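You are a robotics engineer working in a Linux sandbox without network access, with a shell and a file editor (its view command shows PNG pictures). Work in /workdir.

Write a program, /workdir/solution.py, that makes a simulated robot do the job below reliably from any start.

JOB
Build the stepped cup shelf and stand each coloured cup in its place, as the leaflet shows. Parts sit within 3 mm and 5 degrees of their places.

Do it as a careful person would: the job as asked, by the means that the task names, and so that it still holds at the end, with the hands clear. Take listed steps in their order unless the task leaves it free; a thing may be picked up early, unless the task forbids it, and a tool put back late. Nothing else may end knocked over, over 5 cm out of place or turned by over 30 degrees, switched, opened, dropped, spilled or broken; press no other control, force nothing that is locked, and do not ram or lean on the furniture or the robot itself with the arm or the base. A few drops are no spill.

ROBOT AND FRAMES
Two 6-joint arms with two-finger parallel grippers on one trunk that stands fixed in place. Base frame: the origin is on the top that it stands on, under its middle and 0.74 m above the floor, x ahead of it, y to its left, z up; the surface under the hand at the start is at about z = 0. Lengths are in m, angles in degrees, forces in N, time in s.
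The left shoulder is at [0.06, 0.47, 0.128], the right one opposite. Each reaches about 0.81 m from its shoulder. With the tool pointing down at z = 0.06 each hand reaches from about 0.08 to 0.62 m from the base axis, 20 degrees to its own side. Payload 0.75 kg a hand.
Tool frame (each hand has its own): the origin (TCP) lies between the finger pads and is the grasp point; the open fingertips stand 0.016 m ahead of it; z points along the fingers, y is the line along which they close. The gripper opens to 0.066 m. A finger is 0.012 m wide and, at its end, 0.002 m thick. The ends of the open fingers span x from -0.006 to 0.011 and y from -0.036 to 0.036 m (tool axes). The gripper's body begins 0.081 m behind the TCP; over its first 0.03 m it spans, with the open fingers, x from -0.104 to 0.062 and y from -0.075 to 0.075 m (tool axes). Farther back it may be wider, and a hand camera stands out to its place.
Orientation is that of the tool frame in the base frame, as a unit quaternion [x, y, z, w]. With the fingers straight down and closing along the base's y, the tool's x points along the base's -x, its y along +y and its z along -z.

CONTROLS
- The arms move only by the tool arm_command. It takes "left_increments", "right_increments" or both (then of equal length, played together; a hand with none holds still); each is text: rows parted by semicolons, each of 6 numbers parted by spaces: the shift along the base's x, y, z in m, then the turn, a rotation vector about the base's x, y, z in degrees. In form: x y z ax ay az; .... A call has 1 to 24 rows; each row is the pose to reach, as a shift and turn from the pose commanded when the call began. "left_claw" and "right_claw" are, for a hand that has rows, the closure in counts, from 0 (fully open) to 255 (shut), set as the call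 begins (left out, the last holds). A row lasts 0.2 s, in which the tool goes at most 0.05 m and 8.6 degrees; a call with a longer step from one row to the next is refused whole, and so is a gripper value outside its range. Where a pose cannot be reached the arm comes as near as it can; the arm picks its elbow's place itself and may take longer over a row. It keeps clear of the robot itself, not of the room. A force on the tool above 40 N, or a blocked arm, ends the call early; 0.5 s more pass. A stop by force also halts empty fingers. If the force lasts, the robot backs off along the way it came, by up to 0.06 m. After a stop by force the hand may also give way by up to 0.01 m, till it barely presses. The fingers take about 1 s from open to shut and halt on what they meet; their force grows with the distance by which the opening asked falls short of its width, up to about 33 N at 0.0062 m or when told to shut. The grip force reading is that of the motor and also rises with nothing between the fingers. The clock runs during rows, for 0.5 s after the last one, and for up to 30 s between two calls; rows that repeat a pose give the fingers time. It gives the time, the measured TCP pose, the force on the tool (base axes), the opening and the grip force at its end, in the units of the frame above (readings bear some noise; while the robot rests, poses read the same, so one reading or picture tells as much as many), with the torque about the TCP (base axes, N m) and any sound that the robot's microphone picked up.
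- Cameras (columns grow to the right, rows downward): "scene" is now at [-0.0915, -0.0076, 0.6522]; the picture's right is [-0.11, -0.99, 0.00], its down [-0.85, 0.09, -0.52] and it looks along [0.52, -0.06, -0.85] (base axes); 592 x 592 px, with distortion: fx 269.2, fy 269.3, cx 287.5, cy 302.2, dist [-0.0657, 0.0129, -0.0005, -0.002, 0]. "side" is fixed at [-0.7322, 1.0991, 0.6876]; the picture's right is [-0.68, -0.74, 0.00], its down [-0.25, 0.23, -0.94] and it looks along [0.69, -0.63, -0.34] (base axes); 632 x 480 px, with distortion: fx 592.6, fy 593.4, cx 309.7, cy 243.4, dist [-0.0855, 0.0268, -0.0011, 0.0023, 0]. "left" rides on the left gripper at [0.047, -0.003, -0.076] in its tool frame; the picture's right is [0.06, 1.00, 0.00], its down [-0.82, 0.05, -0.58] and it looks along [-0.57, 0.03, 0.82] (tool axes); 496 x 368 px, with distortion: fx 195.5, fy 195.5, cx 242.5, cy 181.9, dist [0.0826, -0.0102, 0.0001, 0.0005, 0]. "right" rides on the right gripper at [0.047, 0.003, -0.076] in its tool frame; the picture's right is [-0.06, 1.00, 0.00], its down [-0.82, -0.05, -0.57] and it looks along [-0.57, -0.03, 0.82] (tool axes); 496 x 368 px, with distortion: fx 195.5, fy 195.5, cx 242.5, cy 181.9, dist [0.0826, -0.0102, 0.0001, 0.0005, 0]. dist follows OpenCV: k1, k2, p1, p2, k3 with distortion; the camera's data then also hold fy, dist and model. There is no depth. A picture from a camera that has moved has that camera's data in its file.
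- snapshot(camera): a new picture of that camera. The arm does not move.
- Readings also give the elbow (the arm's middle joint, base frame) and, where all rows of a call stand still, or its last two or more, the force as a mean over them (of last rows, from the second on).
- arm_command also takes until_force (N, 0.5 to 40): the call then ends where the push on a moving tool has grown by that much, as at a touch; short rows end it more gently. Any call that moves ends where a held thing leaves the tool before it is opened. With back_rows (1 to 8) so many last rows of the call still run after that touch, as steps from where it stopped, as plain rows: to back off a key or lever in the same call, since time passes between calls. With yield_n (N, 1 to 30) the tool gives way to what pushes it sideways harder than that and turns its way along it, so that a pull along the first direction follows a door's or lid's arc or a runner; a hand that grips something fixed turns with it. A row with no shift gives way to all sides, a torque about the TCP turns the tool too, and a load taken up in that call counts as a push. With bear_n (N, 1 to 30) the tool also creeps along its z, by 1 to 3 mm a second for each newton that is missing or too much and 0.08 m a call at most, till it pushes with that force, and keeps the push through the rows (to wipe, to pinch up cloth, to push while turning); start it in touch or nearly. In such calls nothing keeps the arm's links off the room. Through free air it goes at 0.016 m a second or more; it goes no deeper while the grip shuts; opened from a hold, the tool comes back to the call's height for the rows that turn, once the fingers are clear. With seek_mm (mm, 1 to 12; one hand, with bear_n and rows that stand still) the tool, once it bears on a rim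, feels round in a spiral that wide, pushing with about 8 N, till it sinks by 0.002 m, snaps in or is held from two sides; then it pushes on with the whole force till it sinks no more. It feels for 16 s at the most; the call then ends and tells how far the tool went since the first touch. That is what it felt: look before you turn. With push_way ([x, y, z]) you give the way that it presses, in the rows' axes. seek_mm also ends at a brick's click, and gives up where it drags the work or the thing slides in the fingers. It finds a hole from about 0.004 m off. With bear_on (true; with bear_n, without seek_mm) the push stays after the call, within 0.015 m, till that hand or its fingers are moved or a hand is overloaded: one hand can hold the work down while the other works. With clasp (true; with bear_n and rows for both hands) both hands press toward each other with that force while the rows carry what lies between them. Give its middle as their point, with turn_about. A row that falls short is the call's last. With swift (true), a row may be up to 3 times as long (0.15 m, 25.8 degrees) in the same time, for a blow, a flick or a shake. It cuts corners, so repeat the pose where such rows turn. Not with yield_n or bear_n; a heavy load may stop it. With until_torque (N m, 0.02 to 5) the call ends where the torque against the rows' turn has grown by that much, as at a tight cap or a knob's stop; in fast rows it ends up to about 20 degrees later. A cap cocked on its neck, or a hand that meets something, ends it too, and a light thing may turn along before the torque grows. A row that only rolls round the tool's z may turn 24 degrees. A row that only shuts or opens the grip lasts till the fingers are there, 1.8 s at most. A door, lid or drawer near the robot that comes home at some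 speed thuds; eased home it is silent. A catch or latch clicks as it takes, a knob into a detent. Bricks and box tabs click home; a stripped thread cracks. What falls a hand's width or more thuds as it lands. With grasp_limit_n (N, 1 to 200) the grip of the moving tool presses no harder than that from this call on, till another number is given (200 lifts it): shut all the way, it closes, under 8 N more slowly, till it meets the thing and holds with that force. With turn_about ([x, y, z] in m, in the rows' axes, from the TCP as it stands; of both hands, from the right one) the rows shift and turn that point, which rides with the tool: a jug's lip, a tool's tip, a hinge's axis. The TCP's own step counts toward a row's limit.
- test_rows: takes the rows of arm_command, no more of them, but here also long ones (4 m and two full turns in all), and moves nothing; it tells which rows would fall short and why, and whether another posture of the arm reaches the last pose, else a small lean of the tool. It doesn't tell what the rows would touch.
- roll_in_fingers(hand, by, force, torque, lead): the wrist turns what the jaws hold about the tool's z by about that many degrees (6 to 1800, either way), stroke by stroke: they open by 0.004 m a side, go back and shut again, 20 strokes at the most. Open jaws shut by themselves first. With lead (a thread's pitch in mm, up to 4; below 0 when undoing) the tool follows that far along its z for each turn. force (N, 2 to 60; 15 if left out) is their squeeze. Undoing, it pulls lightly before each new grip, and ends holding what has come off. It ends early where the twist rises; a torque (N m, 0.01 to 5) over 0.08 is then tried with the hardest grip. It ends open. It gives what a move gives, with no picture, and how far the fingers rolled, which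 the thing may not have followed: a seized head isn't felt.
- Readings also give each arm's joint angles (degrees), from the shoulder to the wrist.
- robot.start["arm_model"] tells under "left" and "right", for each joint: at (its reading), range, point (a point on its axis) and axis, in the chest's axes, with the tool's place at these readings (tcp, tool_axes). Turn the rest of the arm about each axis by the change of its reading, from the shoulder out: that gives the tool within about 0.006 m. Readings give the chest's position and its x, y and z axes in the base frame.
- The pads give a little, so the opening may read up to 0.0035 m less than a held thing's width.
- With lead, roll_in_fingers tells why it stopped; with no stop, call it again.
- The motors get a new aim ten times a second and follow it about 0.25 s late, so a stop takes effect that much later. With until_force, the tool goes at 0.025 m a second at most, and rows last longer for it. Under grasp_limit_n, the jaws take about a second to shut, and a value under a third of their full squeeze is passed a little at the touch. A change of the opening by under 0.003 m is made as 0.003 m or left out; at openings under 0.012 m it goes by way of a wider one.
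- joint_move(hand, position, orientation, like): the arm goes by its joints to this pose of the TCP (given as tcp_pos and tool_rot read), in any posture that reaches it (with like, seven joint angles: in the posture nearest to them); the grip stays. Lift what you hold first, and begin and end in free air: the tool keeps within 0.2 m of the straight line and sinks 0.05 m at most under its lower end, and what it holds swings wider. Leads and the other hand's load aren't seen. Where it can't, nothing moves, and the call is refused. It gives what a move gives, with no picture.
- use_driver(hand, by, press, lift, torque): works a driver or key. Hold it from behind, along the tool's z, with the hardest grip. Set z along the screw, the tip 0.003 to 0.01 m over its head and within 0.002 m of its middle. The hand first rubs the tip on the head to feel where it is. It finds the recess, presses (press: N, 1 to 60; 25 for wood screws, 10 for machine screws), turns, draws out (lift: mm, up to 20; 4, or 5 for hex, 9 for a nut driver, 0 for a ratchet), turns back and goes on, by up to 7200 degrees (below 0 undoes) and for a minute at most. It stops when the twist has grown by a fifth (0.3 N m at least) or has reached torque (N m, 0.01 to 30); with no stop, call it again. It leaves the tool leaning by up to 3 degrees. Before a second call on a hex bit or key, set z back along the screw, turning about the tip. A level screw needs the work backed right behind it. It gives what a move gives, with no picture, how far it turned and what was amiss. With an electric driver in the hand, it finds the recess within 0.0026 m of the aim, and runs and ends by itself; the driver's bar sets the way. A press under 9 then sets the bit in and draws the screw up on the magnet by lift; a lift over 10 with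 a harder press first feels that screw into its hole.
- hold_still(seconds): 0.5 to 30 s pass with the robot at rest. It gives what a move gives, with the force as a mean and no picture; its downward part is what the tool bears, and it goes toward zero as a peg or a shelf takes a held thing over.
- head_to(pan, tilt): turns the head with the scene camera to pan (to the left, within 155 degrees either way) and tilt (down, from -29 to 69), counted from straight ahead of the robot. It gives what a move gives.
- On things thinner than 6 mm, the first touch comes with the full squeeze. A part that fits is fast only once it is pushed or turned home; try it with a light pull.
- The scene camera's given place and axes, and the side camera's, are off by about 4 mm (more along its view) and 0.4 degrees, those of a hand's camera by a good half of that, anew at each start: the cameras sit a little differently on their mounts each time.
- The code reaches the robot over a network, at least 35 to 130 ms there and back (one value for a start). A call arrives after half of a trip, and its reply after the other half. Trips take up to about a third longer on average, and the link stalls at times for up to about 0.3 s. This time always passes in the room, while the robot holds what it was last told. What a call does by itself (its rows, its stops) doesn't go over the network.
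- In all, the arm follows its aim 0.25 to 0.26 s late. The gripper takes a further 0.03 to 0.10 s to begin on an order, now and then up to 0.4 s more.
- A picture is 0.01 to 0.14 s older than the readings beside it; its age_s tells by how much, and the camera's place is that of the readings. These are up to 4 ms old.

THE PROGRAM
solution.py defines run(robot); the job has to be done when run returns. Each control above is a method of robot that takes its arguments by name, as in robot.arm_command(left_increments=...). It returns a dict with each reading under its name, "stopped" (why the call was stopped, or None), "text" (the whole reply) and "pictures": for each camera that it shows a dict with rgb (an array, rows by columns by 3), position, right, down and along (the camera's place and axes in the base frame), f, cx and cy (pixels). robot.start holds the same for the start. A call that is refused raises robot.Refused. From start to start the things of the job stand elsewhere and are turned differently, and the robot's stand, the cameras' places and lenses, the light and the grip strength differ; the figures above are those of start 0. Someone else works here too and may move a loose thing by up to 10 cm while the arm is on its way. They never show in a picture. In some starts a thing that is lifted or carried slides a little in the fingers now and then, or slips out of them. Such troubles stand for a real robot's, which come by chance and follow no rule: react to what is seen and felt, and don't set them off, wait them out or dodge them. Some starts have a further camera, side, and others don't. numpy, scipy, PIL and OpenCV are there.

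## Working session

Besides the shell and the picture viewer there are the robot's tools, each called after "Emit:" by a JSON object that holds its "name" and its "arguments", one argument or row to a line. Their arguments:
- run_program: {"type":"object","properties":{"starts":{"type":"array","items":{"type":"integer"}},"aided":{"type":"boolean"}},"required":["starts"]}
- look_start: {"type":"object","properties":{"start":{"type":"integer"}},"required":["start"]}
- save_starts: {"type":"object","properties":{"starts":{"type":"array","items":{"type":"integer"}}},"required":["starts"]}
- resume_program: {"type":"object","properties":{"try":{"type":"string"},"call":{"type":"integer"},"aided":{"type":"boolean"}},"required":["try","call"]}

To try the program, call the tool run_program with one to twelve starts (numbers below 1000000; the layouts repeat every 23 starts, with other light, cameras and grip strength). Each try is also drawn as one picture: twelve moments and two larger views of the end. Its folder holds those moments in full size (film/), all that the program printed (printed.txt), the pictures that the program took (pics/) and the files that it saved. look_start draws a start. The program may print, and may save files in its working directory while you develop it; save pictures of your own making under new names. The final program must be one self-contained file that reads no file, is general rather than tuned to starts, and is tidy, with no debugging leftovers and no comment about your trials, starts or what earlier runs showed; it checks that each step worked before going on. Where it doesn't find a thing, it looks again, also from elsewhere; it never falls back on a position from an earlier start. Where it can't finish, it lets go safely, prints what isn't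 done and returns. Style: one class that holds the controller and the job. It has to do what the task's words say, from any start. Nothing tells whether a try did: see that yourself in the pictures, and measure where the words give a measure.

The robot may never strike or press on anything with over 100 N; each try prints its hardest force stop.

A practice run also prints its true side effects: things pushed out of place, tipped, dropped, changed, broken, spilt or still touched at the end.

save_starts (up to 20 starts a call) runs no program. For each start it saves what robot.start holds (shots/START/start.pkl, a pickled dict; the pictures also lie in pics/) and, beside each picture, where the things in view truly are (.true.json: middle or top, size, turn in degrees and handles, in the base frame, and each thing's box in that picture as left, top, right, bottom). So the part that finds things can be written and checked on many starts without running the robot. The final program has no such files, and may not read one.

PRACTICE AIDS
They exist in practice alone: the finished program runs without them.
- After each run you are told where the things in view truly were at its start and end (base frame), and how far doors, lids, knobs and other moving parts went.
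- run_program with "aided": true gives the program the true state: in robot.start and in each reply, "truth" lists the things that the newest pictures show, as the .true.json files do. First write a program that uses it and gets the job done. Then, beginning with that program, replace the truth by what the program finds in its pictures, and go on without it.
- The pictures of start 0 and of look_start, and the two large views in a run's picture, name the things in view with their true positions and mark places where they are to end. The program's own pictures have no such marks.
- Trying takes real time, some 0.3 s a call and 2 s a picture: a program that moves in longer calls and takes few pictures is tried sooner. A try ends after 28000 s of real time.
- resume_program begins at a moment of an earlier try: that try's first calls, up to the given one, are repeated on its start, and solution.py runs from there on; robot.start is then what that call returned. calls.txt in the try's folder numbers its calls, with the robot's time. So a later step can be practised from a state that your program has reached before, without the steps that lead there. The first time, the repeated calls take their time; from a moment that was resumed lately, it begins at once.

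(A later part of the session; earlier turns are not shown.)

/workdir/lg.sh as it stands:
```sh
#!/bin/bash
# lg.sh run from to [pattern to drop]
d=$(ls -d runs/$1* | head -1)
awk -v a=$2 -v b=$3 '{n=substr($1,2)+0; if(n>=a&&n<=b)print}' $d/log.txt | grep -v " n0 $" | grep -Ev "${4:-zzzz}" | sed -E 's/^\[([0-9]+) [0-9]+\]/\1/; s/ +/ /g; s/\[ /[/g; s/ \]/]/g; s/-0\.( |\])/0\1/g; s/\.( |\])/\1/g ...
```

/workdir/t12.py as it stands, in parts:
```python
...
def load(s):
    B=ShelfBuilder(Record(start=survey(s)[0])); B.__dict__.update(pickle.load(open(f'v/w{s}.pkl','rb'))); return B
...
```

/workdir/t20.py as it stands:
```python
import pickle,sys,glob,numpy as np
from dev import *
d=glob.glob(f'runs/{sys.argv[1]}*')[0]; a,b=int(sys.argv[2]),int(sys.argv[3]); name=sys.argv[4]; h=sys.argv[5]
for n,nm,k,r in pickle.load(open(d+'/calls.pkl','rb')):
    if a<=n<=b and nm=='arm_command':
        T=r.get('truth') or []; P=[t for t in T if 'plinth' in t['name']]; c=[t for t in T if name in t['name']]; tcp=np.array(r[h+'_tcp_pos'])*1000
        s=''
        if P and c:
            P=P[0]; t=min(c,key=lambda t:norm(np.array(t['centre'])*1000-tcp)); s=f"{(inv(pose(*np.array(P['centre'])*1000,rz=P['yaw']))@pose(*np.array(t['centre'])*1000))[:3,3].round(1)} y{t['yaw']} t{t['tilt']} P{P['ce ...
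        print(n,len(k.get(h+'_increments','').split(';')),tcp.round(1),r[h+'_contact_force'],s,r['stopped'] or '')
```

```bash
cd /workdir && grep -n "=====\|TROUBLE\|STOP\|SITS" runs/014_start4/log.txt | tail -42 | cut -c1-170; echo; grep -n "=====\|TROUBLE\|STOP\|SITS" runs/014_start5/log.txt | cut -c1-170
```

```text
394:[238 454] ===== build_in 3 cpu 60
424:[257 493] SITS white True [ 0.6  0.5 -0.3  0.5 -0.1]
425:[257 493] ===== build_in 4 cpu 62
458:[278 532] SITS blue True [-0.6  1.3 -0.6  0.2  0.2]
459:[278 532] ===== build_in 5 cpu 65
471:[287 562] TROUBLE the long part lies a little elsewhere
474:[289 564] ===== build_in 5 cpu 66
506:[311 617] SITS long True [-0.2 -0.5 -0.5  0.1 -0.2]
507:[311 617] ===== build_in 6 cpu 68
539:[331 656] SITS upright True [ 0.7  0.2 -1.1 -0.5  0.1]
540:[331 656] ===== build_in 7 cpu 71
569:[347 684] SITS upright True [ 0.9  0.1 -0.8 -0.8  0.3]
570:[347 684] ===== build_in 8 cpu 73
599:[365 714] SITS upright True [ 1.   0.1 -0.8 -1.1  0.1]
600:[365 714] ===== build_in 9 cpu 75
627:[382 740] SITS green True [ 0.9  0.1 -0.3 -0.1  0.2]
628:[382 740] ===== build_in 10 cpu 77
636:[387 759] TROUBLE the yellow part lies a little elsewhere
639:[389 761] ===== build_in 10 cpu 78
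668:[404 786] SITS yellow True [ 0.1  0.8 -0.3 -0.  -0.1]
669:[404 786] ===== build_in 11 cpu 80
700:[428 827] SITS medium True [-0.3 -0.   0.5 -0.1 -0. ]
701:[428 827] ===== build_in 12 cpu 82
732:[449 865] SITS upright True [ 0.7  0.5 -1.1 -1.  -0. ]
733:[449 865] ===== build_in 13 cpu 84
761:[467 898] SITS upright True [ 1.2  0.3 -0.7 -1.8 -0.2]
762:[467 898] ===== build_in 14 cpu 86
791:[490 941] SITS red False [ 1.7  0.2  0.4 -0.6  0. ]
792:[490 941] ===== build_in 14 cpu 89
822:[510 987] SITS red True [-0.2 -0.1  0.   0.  -0.3]
823:[510 987] ===== build_in 15 cpu 91
836:[523 1019] TROUBLE a finger came down on something beside the short part
839:[525 1022] ===== build_in 15 cpu 93
850:[536 1046] TROUBLE the short part has moved
851:[536 1046] ===== build_in 15 cpu 96
852:[537 1051] STOP arm_command stopped in row 12 (right hand): the force on the tool passed its limit at 44 N (the readings are from after the stop); the commanded pose 
853:[537 1051] TROUBLE the right arm was stopped: stopped in row 12 (right hand): the force on the tool passed its limit at 44 N (the readings are from after the stop); t
854:[537 1051] ===== build_in 15 cpu 96
855:[539 1054] STOP arm_command stopped in row 5 (right hand): the force on the tool passed its limit at 40 N (the readings are from after the stop); the commanded pose i
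856:[539 1054] TROUBLE the right arm was stopped: stopped in row 5 (right hand): the force on the tool passed its limit at 40 N (the readings are from after the stop); th
857:[539 1054] ===== build_in 15 cpu 97
914:[614 1287] TROUBLE the short part does not go home

43:[24 76] ===== slide_plinth cpu 14
65:[41 108] ===== slide_plinth cpu 17
84:[59 148] ===== slide_plinth cpu 19
108:[73 181] ===== slide_plinth cpu 22
109:[73 181] ===== make_room cpu 22
110:[73 181] ===== build_in 0 cpu 26
120:[76 193] TROUBLE the upright part lies a little elsewhere
123:[78 196] ===== build_in 0 cpu 27
162:[102 227] SITS upright True [-1.1  0.9 -1.3  1.1  0.2]
163:[102 227] ===== build_in 1 cpu 30
194:[117 252] SITS upright True [-1.1  0.5 -1.8  1.2  0.2]
195:[117 252] ===== build_in 2 cpu 32
227:[134 278] SITS upright True [-0.4  0.1 -1.6  1.3  0.3]
228:[134 278] ===== build_in 3 cpu 34
264:[151 309] SITS white True [-0.9 -0.7 -0.4  0.3 -0.1]
265:[151 309] ===== build_in 4 cpu 36
292:[169 351] SITS blue True [ 0.7 -1.3 -0.3  0.1  0.1]
293:[169 351] ===== build_in 5 cpu 39
307:[177 381] TROUBLE the long part lies a little elsewhere
310:[179 384] ===== build_in 5 cpu 40
345:[205 430] SITS long True [-0.1  0.5  0.2 -0.5 -0.4]
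346:[205 430] ===== build_in 6 cpu 42
375:[226 470] SITS upright True [-0.5  0.1 -0.8  0.9  0.4]
376:[226 470] ===== build_in 7 cpu 45
407:[249 511] SITS upright False None
408:[249 511] ===== build_in 7 cpu 53
455:[286 644] TROUBLE the upright part is nowhere to be seen
456:[286 644] ===== build_in 7 cpu 86
477:[298 670] TROUBLE the shelf is not where it was
```

```bash
cd /workdir && ls runs/014_start4 | grep -v "^[ops][0-9]" ; ls runs/014_start4/film
```

```text
calls.pkl
calls.txt
film
film.png
log.txt
pics
printed.txt
solution.py
00_0s.png
01_50s.png
02_94s.png
03_147s.png
04_218s.png
05_303s.png
06_478s.png
07_656s.png
08_854s.png
09_1010s.png
10_1166s.png
11_1287s.png
```

```bash
cd /workdir && ./lg.sh 014_start5 226 250; python3 t20.py 014_start5 232 249 upright left | cut -c1-150
```

```text
226 fit plinth 7 m0.07 n64 [0 0 -0.1 0 0 0]
226 fit plinth 7 m0.36 n63 [1.4 1.2 -0.1 0 0 0.7]
226 look left shelf False off [-0.1 -0.7 0.3 -0.6 0 4.7 0.5 1.2 -0.1 0.2 -0.2 0] w66.0
226 plinth true-est [2.2 -1.3 0 0.6]
226 fit upright 1 m0.46 n145 [-0.9 0.4 -1.9 0.4 -0.3 0]
226 SITS upright True [-0.5 0.1 -0.8 0.9 0.4]
226 ===== build_in 7 cpu 45
226 PICK upright left lean 10 ease 1.00 [508.9 183.3 46.9]
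228 travel left [508.3 182.6 113.2] room 17
229 fit upright 4 m0.46 n186 [0.3 -0.6 -0.6 -0.1 -0.1 0]
229 look left shelf None off [-0.1 -0.7 0.3 -0.6 0 4.7 0.5 1.2 -0.1 0.2 -0.2 0] w66.0
229 plinth true-est [2.2 -1.3 0 0.6]
229 fit upright 1 m0.44 n150 [0.1 0 -0.3 0.1 -0.2 0.2]
231 settle 2 [0.6 1.6]
232 follow 1 miss [1.3 2.3] F [0.7 -1 2.8]
233 claw (0, 200) w56.9 f 33.3
234 follow 1 miss [0.7 -1.3] F [0.2 -0.2 -2.8]
234 PUT upright
236 travel left [191 83.7 172.1] room 23
237 fit upright 1 m0.32 n189 [1.6 -0.2 -0.1 0.2 1.5 0.1]
237 fit plinth 8 m0.42 n191 [0.3 -0.1 -0.1 0 0 0]
237 fit plinth 8 m0.43 n192 [0.8 -0.2 0 0 0 -0.1]
237 fit yellow 1 m0.03 n22 [-0.3 -1.4 0 0 0 0]
237 look left shelf True off [-0.1 -0.7 0.3 -0.6 0 4.7 0.4 1.2 -0.3 0.2 -0.2 0] w56.9
237 plinth true-est [2.1 -1.2 0 0.6]
237 held true-est [2.5 -2.4 0.5] yaw -94/-94.3 tilt 1/1.5
242 settle 5 [1.5 0.9]
243 follow 1 miss [1.3 2.3] F [0.3 -0.1 6.6]
244 claw (66,) w66.0 f 0.1
245 follow 1 miss [1.2 -0.4] F [0.1 -0.5 -3.8]
246 fit plinth 8 m0.46 n209 [-0.1 -0.3 0 0 0 0.1]
246 fit plinth 8 m0.49 n211 [-0.3 -0.9 0 0 0 -0.2]
246 fit yellow 1 m0.03 n17 [0.5 -0.2 0 0 0 0]
246 look left shelf True off [-0.1 -0.7 0.3 -0.7 0 4.7 0.4 1.1 -0.3 0.2 -0.2 0] w66.0
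246 plinth true-est [2.1 -1.2 0 0.6]
246 fit upright 1 m0.28 n133 [-1.1 -0.2 -0.5 0.1 -0.4 0]
248 travel left [280 480 300] room 74
249 SITS upright False None
249 ===== build_in 7 cpu 53
249 PICK upright right lean 20 ease 0.90 [353.6 -253.5 38.1]
232 4 [509.5 182.2  59.4] [0.7, -1.0, 2.8] [ 139.9 -309.    32. ] y-83.0 t0 P[0.191, 0.068]86.0 
233 1 [509.1 182.1  57.9] [3.6, -1.7, 6.3] [ 138.9 -309.1   32. ] y-83.0 t0 P[0.191, 0.068]86.0 
234 5 [509.1 182.1 106.6] [0.2, -0.2, -2.8] [ 139.9 -309.    81. ] y-84.0 t0 P[0.191, 0.068]86.0 
235 24 [192.2  81.9 168.3] [2.1, -3.9, 0.0] [ 19.1  -0.7 143. ] y-94.0 t1 P[0.191, 0.068]86.0 
236 1 [192.1  82.  168.3] [0.8, -4.3, -0.6] [ 19.1  -0.7 143. ] y-94.0 t1 P[0.191, 0.068]86.0 
238 2 [191.7  84.3 146.9] [1.8, -6.5, 0.5] [ 21.    0.5 122. ] y-95.0 t1 P[0.191, 0.068]86.0 
239 1 [192.5  84.6 149.2] [-1.5, -0.3, -3.9] [ 21.1  -0.5 124. ] y-95.0 t1 P[0.191, 0.068]86.0 
240 1 [194.   84.4 148.8] [2.8, -6.8, -0.3] [ 21.2  -2.5 124. ] y-94.0 t1 P[0.191, 0.068]86.0 
241 1 [193.7  84.2 150. ] [-1.0, 4.0, -2.5] [ 20.2  -1.6 125. ] y-94.0 t1 P[0.191, 0.068]86.0 
242 1 [192.2  85.  150.1] [-1.2, 0.2, 0.9] [ 21.1  -0.5 125. ] y-95.0 t1 P[0.191, 0.068]86.0 
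243 5 [193.2  83.9 133.4] [0.3, -0.1, 6.6] [ 20.2  -1.6 108. ] y-95.0 t1 P[0.191, 0.068]86.0 
244 1 [194.   85.2 130.4] [0.1, -1.1, 3.1] [ 20.1  -0.6 108. ] y-95.0 t0 P[0.191, 0.068]86.0 
245 5 [194.1  86.  180.1] [0.1, -0.5, -3.8] [ 20.1  -0.6 108. ] y-95.0 t0 P[0.191, 0.068]86.0 
247 24 [308.4 433.  284.7] [4.3, -0.4, 3.4] [ 287.3 -281.6   32. ] y-84.0 t0 P[0.191, 0.068]86.0 
248 6 [279.6 481.  298.7] [4.0, -0.8, 2.9] [ 287.3 -281.6   32. ] y-84.0 t0 P[0.191, 0.068]86.0 
```

```bash
cd /workdir && ./lg.sh 014_start4 510 575
```

```text
510 fit plinth 15 m0.55 n385 [-0.3 0.1 -0.1 0 0 0]
510 fit plinth 15 m0.55 n388 [-0.4 0.2 -0.2 0 0 -0.1]
510 look right shelf True off [-0.5 -0.3 0.2 1.3 -1.3 2.3 0.7 -0.2 -0.6 0 0.1 0] w65.5
510 plinth true-est [0.1 -5.5 0 0.6]
510 fit red 1 m0.64 n70 [0.2 1 -2.2 0 0.3 0]
510 SITS red True [-0.2 -0.1 0 0 -0.3]
510 ===== build_in 15 cpu 91
512 travel right [204.9 79.8 269.2] room 33
513 fit plinth 16 m0.43 n209 [-0.2 0 0 0 0.1 0]
513 fit plinth 16 m0.44 n210 [-0.1 0.1 0.1 0 0.1 0.1]
513 look right shelf True off [-0.5 -0.2 0.2 1.3 -1.3 2.3 0.6 -0.2 -0.6 0 0.1 0] w65.5
513 plinth true-est [0.1 -5.5 0 0.6]
513 PICK short right lean 40 ease 0.78 [157.1 -291 9.3]
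516 travel right [156.2 -289.2 71.6] room 29
517 look right shelf None off [-0.5 -0.2 0.2 1.3 -1.3 2.3 0.6 -0.2 -0.6 0 0.1 0] w65.5
517 plinth true-est [0.1 -5.5 0 0.6]
517 fit short 1 m0.69 n72 [-3.7 -7.7 -1.6 -0.8 1 1.1]
522 settle 5 [8.5 67.2]
523 follow 1 miss [10.3 68.1] F [0.4 0.6 2.7]
523 TROUBLE a finger came down on something beside the short part
524 claw (66,) w65.5 f 0.1
525 follow 1 miss [11.6 67.8] F [-0.2 -0.6 -3.6]
525 ===== build_in 15 cpu 93
528 travel right [204.9 79.8 269.2] room 33
529 fit plinth 16 m0.51 n445 [-0.1 0.6 -0.1 0 0 0]
529 fit plinth 16 m0.52 n440 [-0.2 0.5 -0.3 0 0 0]
529 look right shelf True off [-0.5 -0.3 0.2 1.4 -1.4 2.3 0.7 -0.2 -0.8 0 0.1 0] w65.5
529 plinth true-est [0.2 -5.6 0 0.6]
529 PICK short right lean 40 ease 0.82 [148.7 -289.6 7.7]
531 travel right [148.9 -288.6 70] room 29
532 look right shelf False off [-0.5 -0.3 0.2 1.4 -1.4 2.3 0.7 -0.2 -0.8 0 0.1 0] w65.5
532 plinth true-est [0.2 -5.6 0 0.6]
535 travel right [280 -480 300] room 18
536 TROUBLE the short part has moved
536 ===== build_in 15 cpu 96
537 STOP arm_command stopped in row 12 (right hand): the force on the tool passed its limit at 44 N (the readings are from after the stop); the comman
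537 TROUBLE the right arm was stopped: stopped in row 12 (right hand): the force on the tool passed its limit at 44 N (the readings are from after the
537 ===== build_in 15 cpu 96
539 STOP arm_command stopped in row 5 (right hand): the force on the tool passed its limit at 40 N (the readings are from after the stop); the command
539 TROUBLE the right arm was stopped: stopped in row 5 (right hand): the force on the tool passed its limit at 40 N (the readings are from after the 
539 ===== build_in 15 cpu 97
543 travel right [205.1 81.3 269.7] room -31
544 fit plinth 16 m0.38 n268 [-0.2 -0.2 0.2 0 0 0]
544 fit plinth 16 m0.38 n268 [-0.2 -0.2 0.2 0 0 0]
544 look right shelf True off [-0.5 -0.2 0.2 1.3 -1.3 2.3 0.7 -0.3 -0.8 0 0.1 0] w65.5
544 plinth true-est [0.2 -5.6 0 0.6]
544 PICK short right lean 30 ease 0.69 [143.4 -284.6 5.4]
547 travel right [143 -283.7 68.1] room 24
548 look right shelf None off [-0.5 -0.2 0.2 1.3 -1.3 2.3 0.7 -0.3 -0.8 0 0.1 0] w65.5
548 plinth true-est [0.2 -5.6 0 0.6]
548 fit short 1 m0.70 n164 [7.3 3.1 0.2 -0.2 -0.8 -0.4]
553 settle 5 [1.3 -1.2]
554 follow 1 miss [2.7 0.6] F [-1.5 0.4 19.4]
555 claw (0, 200) w57.1 f 30.6
556 follow 1 miss [0.4 -1.9] F [-1.1 -1.9 -3.8]
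556 PUT short
559 travel right [130.1 84.6 270.3] room 31
560 fit short 1 m0.56 n262 [-0.7 -0.1 0.2 0 0.3 -0.1]
560 fit plinth 16 m0.51 n149 [-0.1 0 -0.1 0 0 0]
560 fit plinth 16 m0.51 n152 [-0.2 0.1 -0.2 0 0 0]
560 look right shelf True off [-0.5 -0.2 0.2 1.3 -1.3 2.3 0.8 -0.3 -0.9 0 0.1 0] w57.1
560 plinth true-est [0.3 -5.6 0 0.6]
560 held true-est [-39.8 82.3 -77.3] yaw -90/55.9 tilt 0/15.5
566 settle 5 [109 3.8]
568 follow 1 miss [108.2 6.7] F [-2.9 -6.2 -2.5]
571 fit short 1 m0.59 n240 [-1.1 0.1 -0.6 -0.3 0.3 -0.2]
571 fit plinth 16 m0.54 n135 [0 0.1 0 0 0 0]
571 fit plinth 16 m0.54 n134 [-0.1 -0.1 -0.1 0 0 0.3]
571 look right shelf True off [-0.5 -0.2 0.2 1.3 -1.3 2.3 0.8 -0.3 -0.9 0 0.1 0] w57.1
571 plinth true-est [0.3 -5.7 0 0.5]
571 held true-est [-41.4 76 -76] yaw -90/56.0 tilt 0/15.7
```

```bash
cd /workdir && sed -n '513,519p' runs/014_start4/calls.txt | cut -c1-400; python3 - <<'E'
import pickle,numpy as np
C=pickle.load(open('runs/014_start4/calls.pkl','rb'))
for n,nm,k,r in C:
    if 511<=n<=540 and nm=='arm_command':
        print(n,len(k.get('right_increments','').split(';')),k.get('right_increments','').split(';')[-1],r['right_tcp_pos'],r['right_joint angles'],r['t'])
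print(C[513][3].keys())
E
```

```text
513 994.3 s snapshot
514 1000.5 s arm_command
515 1004.4 s arm_command
516 1007.2 s arm_command
517 1007.2 s snapshot
518 1009.5 s arm_command
519 1011.5 s arm_command
511 24  0.00077 0.10506 0.04758 40.49334 10.29126 -27.20051 [0.2027, 0.0792, 0.2747] [71.8, 18.2, 0.0, 64.7, 11.8, 60.7, -23.2] 993.3
512 2  -0.00006 -0.00023 -0.01036 -0.01106 -0.01488 0.01476 [0.2022, 0.0784, 0.2648] [71.8, 17.8, 0.0, 67.2, 12.1, 58.6, -23.6] 994.2
514 24  -0.02756 -0.18800 0.00095 -27.78192 23.41844 -78.45851 [0.1774, -0.1098, 0.2754] [75.6, 4.2, 0.0, 76.0, -7.0, 99.4, 61.7] 1000.5
515 24  -0.00904 -0.15708 -0.05293 -15.86723 -33.78536 -79.58128 [0.1611, -0.2673, 0.3043] [78.6, -7.8, 0.0, 91.1, -21.2, 125.5, 129.4] 1004.4
516 11  -0.00767 -0.01998 -0.15755 0.28693 1.15536 -0.38437 [0.1528, -0.2924, 0.1492] [78.5, -8.4, 0.0, 121.8, -16.3, 96.9, 139.9] 1007.2
518 8  -0.00611 0.00108 -0.01548 0.66494 0.81631 1.46943 [0.146, -0.2911, 0.1358] [79.7, -8.5, 0.0, 124.1, -15.3, 93.4, 139.9] 1009.5
519 7  0.00071 -0.00519 -0.00831 -0.92338 -0.67210 0.36884 [0.1465, -0.2962, 0.1281] [80.1, -8.1, 0.0, 125.8, -16.0, 92.3, 140.7] 1011.5
520 6  0.00004 -0.00029 -0.00002 -0.11137 -0.10705 0.27682 [0.1474, -0.2973, 0.1262] [79.9, -8.1, 0.0, 126.2, -16.3, 91.8, 140.4] 1013.3
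521 6  -0.00053 0.00028 0.00000 0.00000 0.00000 0.17228 [0.1472, -0.2954, 0.1269] [80.0, -7.9, 0.0, 125.7, -16.1, 92.1, 140.4] 1015.1
522 6  -0.00047 0.00025 0.00000 0.00000 0.00000 0.15403 [0.1471, -0.2956, 0.127] [80.2, -7.8, 0.0, 125.7, -16.3, 92.2, 140.5] 1016.8
523 10  -0.00128 0.00064 -0.03556 0.10088 0.23115 0.29885 [0.1444, -0.2956, 0.0918] [80.6, -4.2, 0.0, 129.6, -16.0, 84.9, 142.7] 1019.4
524 1 0.00000 0.00000 0.00000 -0.00000 -0.00000 -0.00000 [0.1443, -0.2953, 0.0912] [80.7, -4.1, 0.0, 129.6, -16.1, 84.8, 142.9] 1020.1
525 6  -0.00534 0.00123 0.12413 4.53493 7.79897 9.42384 [0.1378, -0.2964, 0.2094] [79.7, -16.9, 0.0, 115.8, -13.6, 105.4, 123.8] 1021.9
526 24  0.01244 0.16541 0.14563 15.45542 25.90791 69.84985 [0.1352, -0.2893, 0.3264] [77.5, -16.2, 0.0, 91.3, -12.1, 125.3, 106.4] 1024.1
527 24  0.04157 0.20678 -0.00939 28.16494 -23.52632 75.24720 [0.1764, -0.0792, 0.3114] [82.2, -12.4, 0.0, 96.4, -20.7, 61.9, 49.4] 1029.5
528 2  -0.00023 -0.00070 -0.01039 -0.01717 -0.02797 0.04321 [0.1761, -0.0803, 0.3012] [82.2, -12.8, 0.0, 98.7, -21.1, 60.0, 50.2] 1030.4
530 24  -0.03455 -0.30387 -0.12027 -8.53856 15.33302 -130.86952 [0.1423, -0.3849, 0.1896] [65.5, -27.2, 0.0, 129.3, -12.0, 107.4, 156.2] 1036.6
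531 13  -0.01234 -0.07032 -0.08054 -11.13227 -11.64221 -28.85563 [0.1328, -0.4454, 0.1745] [55.6, -31.4, 0.0, 138.4, -14.2, 110.5, 174.8] 1038.6
533 24  0.02088 -0.13421 0.18296 13.08054 19.44419 -19.22258 [0.1253, -0.5913, 0.346] [-18.3, -33.6, 0.0, 104.6, -35.6, 125.6, 127.6] 1043.3
534 24  0.09343 -0.03418 0.03401 30.14254 10.31444 66.39357 [0.1321, -0.5927, 0.346] [-18.4, -32.1, 0.0, 103.7, -35.1, 125.6, 121.9] 1044.5
535 7  0.01839 -0.01921 0.01023 3.10776 -3.08777 14.49277 [0.1512, -0.612, 0.3559] [-22.1, -31.7, 0.0, 99.6, -33.6, 118.3, 105.1] 1046.4
537 24  -0.05446 -0.11631 0.05726 -27.94934 -22.83860 -114.31867 [0.1066, -0.6689, 0.3827] [-51.5, -20.9, 0.0, 85.3, -31.1, 122.5, 146.7] 1050.6
539 24  0.27641 0.14755 -0.01353 20.68164 8.03595 121.52792 [0.1224, -0.6669, 0.3856] [-47.5, -19.4, 0.0, 83.7, -31.7, 123.9, 143.5] 1053.6
dict_keys(['stopped', 't', 'left_tcp_pos', 'left_tool_rot', 'left_contact_force', 'left_wrist_torque', 'left_width', 'left_grasp_force', 'left_joint angles', 'left_elbow', 'right_tcp_pos', 'right_tool_rot', 'right_contact_force', 'right_wrist_torque', 'right_width', 'right_grasp_force', 'right_joint angles', 'right_elbow', "right joints allow a turn about the tool's z of", 'chest position', 'chest axes', 'head pan, tilt', 'truth'])
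```

```bash
cd /workdir && for s in 0 1 2 3 4 5 6 7; do echo "-- $s $(grep -c PICK runs/014_start$s/log.txt) picks"; grep "STOP\|slipped" runs/014_start$s/log.txt | cut -c1-200; cat runs/014_start$s/printed.txt | tail -3 | cut -c1-200; done; grep "=====\|TROUBLE\|SITS" runs/014_start7/log.txt | cut -c1-120 | tail -22
```

```text
-- 0 4 picks

worst cup 293.0 wood 495.8 tilt 5 built 0
calls 91 t 220.1
-- 1 2 picks
[35 103] STOP arm_command stopped in row 3 (right hand): the held thing left the tool; the commanded pose is now the measured one None

worst cup 419.3 wood 335.7 tilt 0 built 0
calls 272 t 475.6
-- 2 4 picks

worst cup 258.8 wood 477.5 tilt 5 built 0
calls 150 t 374.6
-- 3 10 picks

worst cup 357.0 wood 403.4 tilt 4 built 5
calls 258 t 531.9
-- 4 25 picks
[537 1051] STOP arm_command stopped in row 12 (right hand): the force on the tool passed its limit at 44 N (the readings are from after the stop); the commanded pose is now the measured one None
[539 1054] STOP arm_command stopped in row 5 (right hand): the force on the tool passed its limit at 40 N (the readings are from after the stop); the commanded pose is now the measured one None

worst cup 1.5 wood 1.4 tilt 0 built 15
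calls 615 t 1287.2
-- 5 13 picks

worst cup 297.3 wood 496.6 tilt 123 built 7
calls 299 t 670.0
-- 6 4 picks

worst cup 509.8 wood 393.2 tilt 3 built 0
calls 109 t 264.5
-- 7 17 picks
[284 623] STOP arm_command stopped in row 5 (right hand): the held thing left the tool; the commanded pose is now the measured one None

worst cup 316.0 wood 478.9 tilt 14 built 5
calls 354 t 745.3
[142 338] ===== build_in 1 cpu 43
[158 372] SITS upright True [ 0.9 -0.9  0.3 -0.5  0.3]
[158 372] ===== build_in 2 cpu 45
[173 406] SITS upright True [ 0.8 -0.3 -0.3 -0.1  0.2]
[173 406] ===== build_in 3 cpu 47
[191 441] SITS white False [-1.6  1.2  0.4 -0.5  0.2]
[191 441] ===== build_in 3 cpu 50
[206 466] SITS white False [ 0.3  2.5  0.1 -0.6  0.1]
[206 466] ===== build_in 3 cpu 53
[220 490] SITS white True [-1.   0.3  0.3 -0.2 -0. ]
[220 490] ===== build_in 4 cpu 55
[241 531] SITS blue False [ 0.1  2.9 -1.  -0.3  0. ]
[241 531] ===== build_in 4 cpu 58
[257 565] SITS blue False [ 0.5  1.8 -0.7 -0.1  0.2]
[257 565] ===== build_in 4 cpu 61
[272 590] SITS blue True [-1.2  0.3 -0.8  0.3  0.1]
[272 590] ===== build_in 5 cpu 64
[284 623] TROUBLE the right arm was stopped: stopped in row 5 (right hand): the held thing left the tool; the commanded 
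[286 626] ===== build_in 5 cpu 66
[293 644] TROUBLE the long part has moved
[295 648] ===== build_in 5 cpu 68
[353 745] TROUBLE the long part does not go home
```

```bash
cd /workdir && ./lg.sh 014_start5 248 290 "plinth true" | head -70; python3 t20.py 014_start5 249 285 long right | cut -c1-150
```

```text
248 travel left [280 480 300] room 74
249 SITS upright False None
249 ===== build_in 7 cpu 53
249 PICK upright right lean 20 ease 0.90 [353.6 -253.5 38.1]
251 travel right [353.6 -253.1 104.5] room 17
252 fit medium 1 m0.48 n103 [-9.3 -11.7 0.5 0.1 -0.1 -0.5]
252 fit short 1 m0.59 n104 [-1.3 -0.7 0.4 0 -0.2 -0.3]
252 look right shelf None off [0.7 0.2 0 -3.1 0.7 0.2 -0.3 -0.3 -0.4 0.1 0 0] w66.0
252 fit upright 1 m0.06 n187 [-5.4 -8.5 0 0.1 0 0]
254 travel right [280 -480 300] room 62
256 travel left [330 300 310] room 166
257 fit plinth 8 m0.31 n24 [-0.2 -1.5 -0.3 -0.2 0 0.1]
257 look left shelf None off [-0.1 -0.7 0.3 -0.7 0 4.7 0.4 1.1 -0.3 0.2 -0.2 0] w66.0
258 travel left [280 480 300] room 169
259 travel right [330 -300 310] room 159
260 look right shelf False off [0.7 0.2 0 -3.1 0.7 0.2 -0.3 -0.3 -0.4 0.1 0 0] w66.0
261 travel right [280 -480 300] room 156
263 travel left [300 100 310] room 133
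264 fit plinth 8 m0.43 n189 [-0.5 -0.9 -0.3 -0.2 0 0.1]
264 fit plinth 8 m0.41 n195 [-0.3 -1.4 0 0 0 0]
264 look left shelf True off [-0.1 -0.7 0.3 -0.8 0 4.8 0.5 1.2 -0.5 0.2 -0.1 0] w66.0
266 travel left [280 480 300] room 132
268 travel right [300 -100 310] room 133
269 fit plinth 8 m0.43 n190 [0.9 -0.1 0.9 0 -0.1 0]
269 fit plinth 8 m0.44 n193 [1.7 0.1 0.4 0 -0.1 0.1]
269 look right shelf True off [0.7 0.2 0.1 -3.1 0.7 0.2 -0.2 -0.3 -0.2 0.1 0 0] w66.0
271 travel right [280 -480 300] room 130
273 travel left [100 250 310] room 165
274 fit plinth 8 m0.42 n323 [0.4 0 -0.3 0 0 0]
274 fit plinth 8 m0.42 n321 [0.5 0 -0.1 0 0 0.1]
274 look left shelf True off [0 -0.6 0.3 -0.8 0 4.8 0.4 1.3 -0.6 0.2 -0.1 0] w66.0
276 travel left [280 480 300] room 165
278 travel right [100 -250 310] room 151
279 look right shelf False off [0.7 0.2 0.1 -3.1 0.7 0.2 -0.2 -0.3 -0.2 0.1 0 0] w66.0
281 travel right [280 -480 300] room 149
282 travel left [380 450 310] room 166
283 look left shelf False off [0 -0.6 0.3 -0.8 0 4.8 0.4 1.3 -0.6 0.2 -0.1 0] w66.0
284 travel left [280 480 300] room 169
285 travel right [380 -450 310] room 157
286 look right shelf False off [0.7 0.2 0.1 -3.1 0.7 0.2 -0.2 -0.3 -0.2 0.1 0 0] w66.0
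286 TROUBLE the upright part is nowhere to be seen
286 ===== build_in 7 cpu 86
286 PICK upright left lean 10 ease 1.00 [502.7 232.5 45.8]
287 travel right [280 -480 300] room 156
289 travel left [502.1 232 112.2] room 17
290 fit upright 3 m0.46 n213 [0.2 0 0 -0.1 -0.2 -0.1]
290 look left shelf None off [0 -0.6 0.3 -0.8 0 4.8 0.4 1.3 -0.6 0.2 -0.1 0] w66.0
290 fit upright 1 m0.39 n150 [0 0 -0.1 0 0 0.1]
250 24 [ 358.9 -337.5  200.5] [-4.6, -3.4, -1.1] [ 0.  0. 74.] y86.0 t0 P[0.191, 0.068]86.0 
251 15 [ 350.  -247.1  102.5] [1.5, 0.0, 2.1] [ 0.  0. 74.] y86.0 t0 P[0.191, 0.068]86.0 
253 24 [ 338.3 -411.5  246. ] [4.7, 0.7, 2.4] [ 0.  0. 74.] y86.0 t0 P[0.191, 0.068]86.0 
254 14 [ 279.9 -468.8  302.5] [3.9, 0.5, 4.4] [ 0.  0. 74.] y86.0 t0 P[0.191, 0.068]86.0 
256 1 [ 279.2 -469.1  301.8] [2.7, 1.2, 1.9] [ 0.  0. 74.] y86.0 t0 P[0.191, 0.068]86.0 
258 1 [ 278.8 -469.3  301.5] [2.4, 1.2, 0.9] [ 0.  0. 74.] y86.0 t0 P[0.191, 0.068]86.0 
259 16 [ 328.8 -292.1  307.7] [-1.8, -3.2, -3.8] [ 0.  0. 74.] y86.0 t0 P[0.191, 0.068]86.0 
261 16 [ 280.9 -469.3  304.2] [4.5, 0.7, 3.7] [ 0.  0. 74.] y86.0 t0 P[0.191, 0.068]86.0 
262 1 [ 280.4 -469.4  303.7] [2.8, 0.6, 2.5] [ 0.  0. 74.] y86.0 t0 P[0.191, 0.068]86.0 
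263 1 [ 280.3 -469.4  303.6] [3.2, 0.0, 2.5] [ 0.  0. 74.] y86.0 t0 P[0.191, 0.068]86.0 
265 1 [ 279.6 -469.9  303.1] [1.5, -0.3, 1.2] [ 0.  0. 74.] y86.0 t0 P[0.191, 0.068]86.0 
266 1 [ 279.6 -469.9  303. ] [2.5, 1.0, 1.0] [ 0.  0. 74.] y86.0 t0 P[0.191, 0.068]86.0 
267 24 [ 307.4 -114.3  311.8] [-4.4, -5.3, -4.8] [ 0.  0. 74.] y86.0 t0 P[0.191, 0.068]86.0 
268 3 [298.  -96.3 309.7] [-3.8, -6.5, -3.9] [ 0.  0. 74.] y86.0 t0 P[0.191, 0.068]86.0 
270 24 [ 289.1 -459.7  302.7] [3.6, 0.3, 3.7] [ 0.  0. 74.] y86.0 t0 P[0.191, 0.068]86.0 
271 3 [ 279.4 -468.8  302.8] [3.5, 1.4, 3.0] [ 0.  0. 74.] y86.0 t0 P[0.191, 0.068]86.0 
272 1 [ 278.9 -469.   302.3] [3.4, 0.4, 1.9] [ 0.  0. 74.] y86.0 t0 P[0.191, 0.068]86.0 
273 1 [ 278.7 -469.2  302. ] [3.7, 0.1, 1.6] [ 0.  0. 74.] y86.0 t0 P[0.191, 0.068]86.0 
275 1 [ 278.  -469.3  302. ] [1.0, 0.9, 0.3] [ 0.  0. 74.] y86.0 t0 P[0.191, 0.068]86.0 
276 1 [ 277.9 -469.4  301.9] [1.7, -0.6, 0.1] [ 0.  0. 74.] y86.0 t0 P[0.191, 0.068]86.0 
277 24 [ 154.  -267.8  310.3] [2.5, 2.5, 3.4] [ 0.  0. 74.] y86.0 t0 P[0.191, 0.068]86.0 
278 8 [  90.6 -247.6  313.1] [2.1, 2.3, 4.2] [ 0.  0. 74.] y86.0 t0 P[0.191, 0.068]86.0 
280 24 [ 273.9 -402.4  300.5] [-2.9, 0.3, -4.2] [ 0.  0. 74.] y86.0 t0 P[0.191, 0.068]86.0 
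281 8 [ 283.9 -470.6  299.6] [-3.9, 1.5, -3.3] [ 0.  0. 74.] y86.0 t0 P[0.191, 0.068]86.0 
282 1 [ 284.1 -470.7  300. ] [-4.0, 1.7, -4.0] [ 0.  0. 74.] y86.0 t0 P[0.191, 0.068]86.0 
284 1 [ 283.8 -470.9  300.1] [-2.9, 0.8, -2.6] [ 0.  0. 74.] y86.0 t0 P[0.191, 0.068]86.0 
285 9 [ 384.3 -443.   310.2] [-3.1, -0.5, -2.4] [ 0.  0. 74.] y86.0 t0 P[0.191, 0.068]86.0 
```

```bash
cd /workdir && ./lg.sh 014_start7 272 320 "plinth true" | head -90; python3 t20.py 014_start7 278 312 long right | cut -c1-150
```

```text
272 fit plinth 5 m0.44 n484 [0 0.1 0.1 0 0 0]
272 fit plinth 5 m0.44 n481 [-0.1 0.2 0.1 0 0 0]
272 fit white 1 m0.64 n66 [0 -0.1 -0.2 0 0 0]
272 look left shelf True off [-0.7 0.2 0.1 0.7 -2.1 1.8 -0.2 0.2 0.1 0 -0.3 0] w65.9
272 fit blue 1 m0.68 n77 [-0.4 0.9 -1 0 0.2 0]
272 SITS blue True [-1.2 0.3 -0.8 0.3 0.1]
272 ===== build_in 5 cpu 64
274 travel left [280 480 300] room 18
276 travel right [177.8 35.3 133.8] room 28
277 fit plinth 6 m0.48 n308 [0.5 -1.1 -0.5 0.2 -0.1 0]
277 fit plinth 6 m0.49 n306 [0.6 -1.2 -0.6 0.2 -0.1 0.1]
277 fit white 1 m0.50 n9 [0.1 0.5 0 0 0 0]
277 look right shelf True off [-0.5 -0.2 0.1 0.1 0.1 0.4 -0.2 -0.2 -0.2 -0.1 -0.1 0] w65.9
277 PICK long right lean 10 ease 1.00 [140.9 -241.6 5.7]
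279 travel right [139.9 -241.1 68.5] room 24
280 fit plinth 6 m0.30 n75 [-1.2 -0.2 1.3 -0.2 0.1 0]
280 fit plinth 6 m0.31 n76 [-2.8 0 0.1 0 0 0.4]
280 look right shelf True off [-0.4 -0.5 0.6 -0.1 -0.2 0.6 -0.3 -0.3 0.3 -0.1 0 0] w65.9
280 fit long 1 m0.54 n217 [-0.2 -1.6 -1.3 0.5 -0.3 0.1]
281 settle 1 [1.1 -1.9]
282 follow 1 miss [1.6 0.1] F [-0.2 0.7 7.4]
283 claw (0, 200) w57.3 f 32.2
284 STOP arm_command stopped in row 5 (right hand): the held thing left the tool; the commanded pose is now the measured one None
284 TROUBLE the right arm was stopped: stopped in row 5 (right hand): the held thing left the tool; the commanded pose is now the measured one
285 claw (66,) w65.9 f 0.0
286 follow 1 miss [1.8 -0.5] F [0.1 -0.4 -3.4]
286 ===== build_in 5 cpu 66
289 travel right [176.9 34.7 133.8] room 29
290 fit plinth 6 m0.50 n303 [0 -0.2 -0.5 0 -0.1 0]
290 fit plinth 6 m0.50 n301 [0 -0.2 -0.5 0 -0.1 0.1]
290 fit white 1 m0.49 n8 [-0.6 0 -0.1 0 0 0]
290 look right shelf True off [-0.4 -0.6 0.6 0 -0.2 0.6 -0.4 -0.3 0.3 -0.1 0 0] w65.9
290 PICK long right lean 10 ease 1.00 [138.8 -245.1 55.8]
292 travel right [136.9 -245.2 118.6] room 34
293 fit plinth 6 m0.39 n231 [0.3 0.5 -0.5 0 0 0]
293 fit plinth 6 m0.39 n237 [-0.1 -1.4 -0.2 0 0 1]
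293 look right shelf True off [-0.5 -0.6 0.5 0 -0.2 0.5 -0.5 -0.3 0.2 -0.1 0 0] w65.9
293 fit long 1 m0.20 n203 [11.2 6 -6.3 -0.3 -6.8 0.3]
293 TROUBLE the long part has moved
294 claw (66,) w65.9 f 0.0
295 follow 1 miss [2.4 1.7] F [0.4 -0.4 -2.5]
295 ===== build_in 5 cpu 68
297 travel right [177.1 34.8 133.8] room 29
298 fit plinth 6 m0.52 n303 [-0.2 0.1 -0.2 0 0 0]
298 fit plinth 6 m0.51 n300 [-0.4 0.1 -0.2 0 0 0.1]
298 fit white 1 m0.49 n9 [0 0 0 0 0 0]
298 look right shelf True off [-0.5 -0.6 0.5 0 -0.1 0.5 -0.5 -0.3 0.2 -0.1 0 0] w65.9
298 PICK long right lean 10 ease 1.00 [130.6 -239.5 3.7]
300 travel right [127.7 -239.1 66.4] room 23
301 fit plinth 6 m0.19 n58 [-0.9 -0.4 0.8 0.2 0.1 0]
301 fit plinth 6 m0.49 n60 [-1.3 2.6 0.1 0 0 0.2]
301 look right shelf False off [-0.5 -0.6 0.5 0 -0.1 0.5 -0.5 -0.3 0.2 -0.1 0 0] w65.9
301 fit long 1 m0.54 n215 [-0.6 0.7 0.9 0.8 -1.3 0.1]
302 settle 1 [1 1.1]
303 follow 1 miss [0.6 0.7] F [-0.5 0.6 2.5]
304 claw (0, 200) w57.3 f 33.0
305 follow 1 miss [2.1 1.3] F [0.3 -0.3 -5.7]
305 PUT long
307 travel right [251.8 40.5 134.2] room 28
308 fit long 1 m0.52 n236 [0.7 0 1.2 -0.1 -2.3 0.1]
308 fit plinth 6 m0.56 n149 [0.1 -0.2 -0.1 0 0 0]
308 fit plinth 6 m0.58 n143 [-0.1 -0.5 -0.4 0.1 0 0.2]
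308 fit upright 5 m0.42 n23 [3 -1 0.3 0.2 -0.1 -0.8]
308 look right shelf True off [-0.5 -0.6 0.6 0 -0.1 0.5 -0.5 -0.4 0.1 -0.1 0 0] w57.3
308 held true-est [-11.3 -3.6 -1.5] yaw 94/-86.1 tilt 2/2.1
314 settle 5 [0.8 -0.1]
315 follow 1 miss [5.3 14.6] F [0.3 2.9 12.8]
318 fit long 1 m0.55 n235 [0 0 0.2 -0.1 -1.1 -0.2]
318 fit plinth 6 m0.57 n141 [-0.1 -0.2 -0.1 0 0 0]
318 fit plinth 6 m0.57 n145 [-0.2 -0.5 -0.3 0 0 0.2]
318 fit upright 5 m0.37 n27 [2.6 -1 0.3 0.1 -0.1 -0.7]
318 look right shelf True off [-0.5 -0.6 0.5 0.1 -0.1 0.5 -0.5 -0.5 0.1 -0.1 0 0] w57.3
318 held true-est [-11.6 -3.7 -1.1] yaw 95/-86.0 tilt 1/1.0
320 settle 1 [0.7 1.9]
278 24 [ 156.  -180.9  120.4] [0.7, 5.4, 0.2] [271.9 -58.9  -6. ] y-29.0 t0 P[0.174, 0.034]-85.0 
279 10 [ 137.4 -240.9   66.2] [-0.9, 0.7, 2.4] [271.9 -58.9  -6. ] y-29.0 t0 P[0.174, 0.034]-85.0 
281 1 [ 138.  -240.9   51.7] [0.5, 1.1, 2.8] [271.9 -58.9  -6. ] y-29.0 t0 P[0.174, 0.034]-85.0 
282 3 [ 137.4 -241.1   17.4] [-0.2, 0.7, 7.4] [271.9 -58.9  -6. ] y-29.0 t0 P[0.174, 0.034]-85.0 
283 1 [ 136.7 -241.9   17. ] [-1.2, -1.7, 15.4] [273.8 -60.1  -6. ] y-29.0 t0 P[0.174, 0.034]-85.0 
284 5 [ 136.7 -242.    68.9] [-0.2, 2.2, 0.4] [273.7 -61.1  -6. ] y-30.0 t0 P[0.174, 0.034]-85.0 stopped in row 5 (right hand): the held thing left th
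285 1 [ 137.2 -242.7   68.7] [-0.5, -1.5, 0.7] [273.7 -61.1  -6. ] y-30.0 t0 P[0.174, 0.034]-85.0 
286 5 [ 137.5 -244.4  118.5] [0.1, -0.4, -3.4] [273.7 -61.1  -6. ] y-30.0 t0 P[0.174, 0.034]-85.0 
288 24 [178.2 -19.1 151.6] [-1.4, -7.2, -1.2] [273.7 -61.1  -6. ] y-30.0 t0 P[0.174, 0.034]-85.0 
289 8 [174.1  35.2 137.8] [-1.0, -8.2, -1.6] [273.7 -61.1  -6. ] y-30.0 t0 P[0.174, 0.034]-85.0 
291 24 [ 153.5 -184.6  140.5] [0.7, 5.9, 0.8] [273.7 -61.1  -6. ] y-30.0 t0 P[0.174, 0.034]-85.0 
292 8 [ 134.6 -242.8  121.5] [1.2, 5.4, 0.6] [273.7 -61.1  -6. ] y-30.0 t0 P[0.174, 0.034]-85.0 
294 1 [ 134.5 -243.1  121.3] [1.3, 4.4, 0.0] [273.7 -61.1  -6. ] y-30.0 t0 P[0.174, 0.034]-85.0 
295 5 [ 133.7 -245.4  173.2] [0.4, -0.4, -2.5] [273.7 -61.1  -6. ] y-30.0 t0 P[0.174, 0.034]-85.0 
296 24 [177.2 -13.  158.9] [-2.0, -7.4, -1.5] [273.7 -61.1  -6. ] y-30.0 t0 P[0.174, 0.034]-85.0 
297 7 [174.2  36.1 137.5] [-2.5, -8.0, -2.0] [273.7 -61.1  -6. ] y-30.0 t0 P[0.174, 0.034]-85.0 
299 24 [ 137.4 -124.9  128.8] [1.6, 6.6, -0.1] [273.7 -61.1  -6. ] y-30.0 t0 P[0.174, 0.034]-85.0 
300 18 [ 127.  -236.2   67.1] [1.1, 0.2, 2.8] [273.7 -61.1  -6. ] y-30.0 t0 P[0.174, 0.034]-85.0 
302 1 [ 127.  -236.6   54.3] [-1.8, 1.1, 1.7] [273.7 -61.1  -6. ] y-30.0 t0 P[0.174, 0.034]-85.0 
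303 4 [ 129.2 -237.7   17.7] [-0.5, 0.6, 2.5] [273.7 -61.1  -6. ] y-30.0 t0 P[0.174, 0.034]-85.0 
304 1 [ 129.5 -237.5   17.4] [-1.6, -1.2, 6.5] [273.7 -61.1  -6. ] y-30.0 t0 P[0.174, 0.034]-85.0 
305 5 [ 129.  -238.6   69.1] [0.3, -0.3, -5.7] [274.7 -61.2  45. ] y-30.0 t0 P[0.174, 0.034]-85.0 
306 24 [168.1 -91.4 158. ] [-2.4, -5.4, -3.5] [124.6  -9.9 134. ] y28.0 t9 P[0.174, 0.034]-85.0 
307 23 [247.1  42.7 134.6] [-1.4, -2.8, -0.9] [ -7.6  73.9 111. ] y94.0 t2 P[0.174, 0.034]-85.0 
309 6 [174.3  36.4 121.5] [2.4, 10.2, -0.7] [-7.9  1.7 98. ] y94.0 t0 P[0.174, 0.034]-85.0 
310 1 [173.9  35.6 113.1] [1.1, 1.3, 0.2] [-6.9  1.6 90. ] y94.0 t0 P[0.174, 0.034]-85.0 
311 1 [173.2  35.6 113.2] [-2.5, -9.1, -2.4] [-7.   0.6 90. ] y95.0 t0 P[0.174, 0.034]-85.0 
312 1 [173.6  36.8 113. ] [0.0, -7.6, -1.8] [-8.   0.7 90. ] y95.0 t0 P[0.174, 0.034]-85.0 
```

```bash
cd /workdir && cat > t21.py <<'E'
"""unexplained moves of things in the truth: t21.py RUNPREFIX"""
import pickle,sys,glob,numpy as np
from numpy.linalg import norm
for d in sorted(glob.glob(f'runs/{sys.argv[1]}*')):
    last={}; 
    for n,nm,k,r in pickle.load(open(d+'/calls.pkl','rb')):
        T=r.get('truth')
        if not T or 'left_tcp_pos' not in r: continue
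        H=[np.array(r[h+'_tcp_pos'])*1000 for h in('left','right')]; W=[r[h+'_width']*1000 for h in('left','right')]
        for t in T:
            c=np.array(t['centre'])*1000; key=t['name']
            same=[u for u in T if u['name']==key]
            if len(same)>1: continue
            if key in last:
                c0,H0,n0,y0=last[key]
                near=min(min(norm(h-c) for h in H),min(norm(h-c0) for h in H0))
                if norm(c-c0)>4 and near>(170 if 'plinth' in key else 45) and n-n0<8:
                    print(d[5:],n0,n,key,c0,(c-c0),'yaw',y0,t['yaw'],'near %.0f'%near)
            last[key]=(c,H,n,t['yaw'])
E
python3 t21.py 014 | cut -c1-150 | head -50; python3 -c "
import pickle
C=pickle.load(open('runs/014_start4/calls.pkl','rb'))
print([t['name'] for t in C[100][3]['truth']]); print(C[100][3]['truth'][0])"
```

```text
014_start1 78 79 long shelf board [ 150. -131.    6.] [-8.  0.  0.] yaw -98.0 -93.0 near 304
014_start5 295 296 long shelf board [191.  68.  86.] [-74.   5. -11.] yaw 86.0 86.0 near 122
014_start5 296 297 long shelf board [117.  73.  75.] [-40.  -6. -45.] yaw 86.0 90.0 near 122
['shelf plinth', 'shelf upright', 'shelf upright', 'shelf upright', 'glazed cup', 'glazed cup', 'long shelf board', 'shelf upright', 'shelf upright', 'shelf upright', 'glazed cup', 'glazed cup', 'medium shelf board', 'shelf upright', 'shelf upright', 'glazed cup']
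{'name': 'shelf plinth', 'centre': [0.223, 0.037, 0.012], 'size': [0.31, 0.104, 0.024], 'yaw': -81.0, 'tilt': 0, 'foot_top_z': [0.0, 0.024]}
```

```bash
cd /workdir && cat > t21.py <<'E'
"""unexplained moves of things in the truth: t21.py RUNPREFIX"""
import pickle,sys,glob,numpy as np
from numpy.linalg import norm
for d in sorted(glob.glob(f'runs/{sys.argv[1]}*')):
    prev=None
    for n,nm,k,r in pickle.load(open(d+'/calls.pkl','rb')):
        T=r.get('truth')
        if not T or 'left_tcp_pos' not in r: continue
        H=[np.array(r[h+'_tcp_pos'])*1000 for h in('left','right')]
        if prev and len(prev[0])==len(T):
            for t,u in zip(T,prev[0]):
                c,c0=np.array(t['centre'])*1000,np.array(u['centre'])*1000
                near=min(min(norm(h-c) for h in H),min(norm(h-c0) for h in prev[1]))
                if t['name']==u['name'] and norm(c-c0)>4 and near>(170 if 'plinth' in t['name'] else 45) and not any(norm(np.array(v['centre'])*1000-c)<3 for v in prev[0]):
                    print(d[5:],n,t['name'],c0,(c-c0),'yaw',u['yaw'],t['yaw'],'near %.0f'%near)
        prev=T,H
E
python3 t21.py 014 | cut -c1-150 | head -50;python3 t21.py 013 | cut -c1-150 | head; grep -h "elsewhere" -B4 runs/014_start*/log.txt | grep "fit .* 1 m" | grep -v " n0" | cut -c1-100
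```

```text
014_start0 75 glazed cup [291. 102.  15.] [17. -3.  0.] yaw -134.0 -133.0 near 68
014_start0 77 glazed cup [308.  99.  15.] [56. -9.  0.] yaw -133.0 -123.0 near 68
014_start1 79 long shelf board [ 150. -131.    6.] [-8.  0.  0.] yaw -98.0 -93.0 near 304
014_start4 568 shelf upright [200.  42. 188.] [0. 5. 1.] yaw -90.0 -90.0 near 67
014_start4 569 shelf upright [200.  47. 189.] [ 0. -4. -1.] yaw -90.0 -90.0 near 66
014_start4 579 shelf upright [200.  43. 188.] [0. 4. 1.] yaw -90.0 -90.0 near 67
014_start4 580 shelf upright [200.  47. 189.] [ 0. -4. -1.] yaw -90.0 -90.0 near 65
014_start4 601 shelf upright [200.  43. 188.] [0. 5. 1.] yaw -90.0 -90.0 near 67
014_start4 602 shelf upright [200.  48. 189.] [ 0. -5. -1.] yaw -90.0 -90.0 near 65
014_start4 612 shelf upright [200.  43. 188.] [0. 5. 1.] yaw -90.0 -90.0 near 67
014_start4 613 shelf upright [200.  48. 189.] [ 0. -5. -1.] yaw -90.0 -90.0 near 65
014_start5 54 glazed cup [305. 125.  15.] [-10.  52.   0.] yaw -36.0 -151.0 near 319
014_start5 55 glazed cup [295. 177.  15.] [-7. 38.  0.] yaw -151.0 133.0 near 319
014_start5 296 shelf upright [183. -42. 120.] [-105.    8.  -31.] yaw -94.0 -94.0 near 184
014_start5 296 shelf upright [201. 199.  52.] [-43.   3.  10.] yaw -94.0 -94.0 near 162
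014_start5 296 shelf upright [189.  38.  52.] [-43.   3.  10.] yaw -94.0 -94.0 near 125
014_start5 296 long shelf board [191.  68.  86.] [-74.   5. -11.] yaw 86.0 86.0 near 122
014_start5 296 shelf upright [182. -64.  52.] [-43.   3.  10.] yaw -94.0 -94.0 near 189
014_start5 296 shelf upright [193.  88. 120.] [-106.    7.  -31.] yaw -95.0 -94.0 near 134
014_start5 297 shelf upright [ 78. -34.  89.] [-42. -16. -60.] yaw -94.0 -78.0 near 184
014_start5 297 shelf upright [158. 202.  62.] [-36.  50. -56.] yaw -94.0 53.0 near 162
014_start5 297 shelf upright [146.  41.  62.] [-26.   5. -18.] yaw -94.0 -78.0 near 125
014_start5 297 long shelf board [117.  73.  75.] [-40.  -6. -45.] yaw 86.0 90.0 near 122
014_start5 297 shelf upright [139. -61.  62.] [-20.  -1. -14.] yaw -94.0 -87.0 near 189
014_start5 297 shelf upright [87. 95. 89.] [-49.  -5. -60.] yaw -94.0 -94.0 near 134
[199 438]    fit medium 1 m0.17 n175 [-1.9  3.4  0.8 -0.2  0.   0.6]
[199 438]    fit long 1 m0.64 n216 [-8.1 -7.4  6.4 -0.3 -0.5 -0.3]
[287 562]    fit long 1 m0.63 n210 [  4.8 -16.3  -4.   -1.4   0.5  -1.5]
[387 759]    fit medium 1 m0.58 n37 [ 1.7  0.1 -0.  -0.  -0.  -0.1]
[387 759]    fit yellow 1 m0.51 n61 [12.7 -7.9  1.   0.1  0.1 -0. ]
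[76 193]    fit yellow 1 m0.02 n53 [-0.2 -0.2  0.   0.  -0.   0. ]
[76 193]    fit upright 1 m0.59 n134 [ 0.4 -0.2 -0.6  0.1  0.2  0.1]
[177 381]    fit short 1 m0.39 n208 [ -8.1 -13.3   3.3   0.5   0.4  -3.3]
[177 381]    fit long 1 m0.59 n224 [ -8.6 -14.2   5.1  -0.5  -0.5  -0.7]
```

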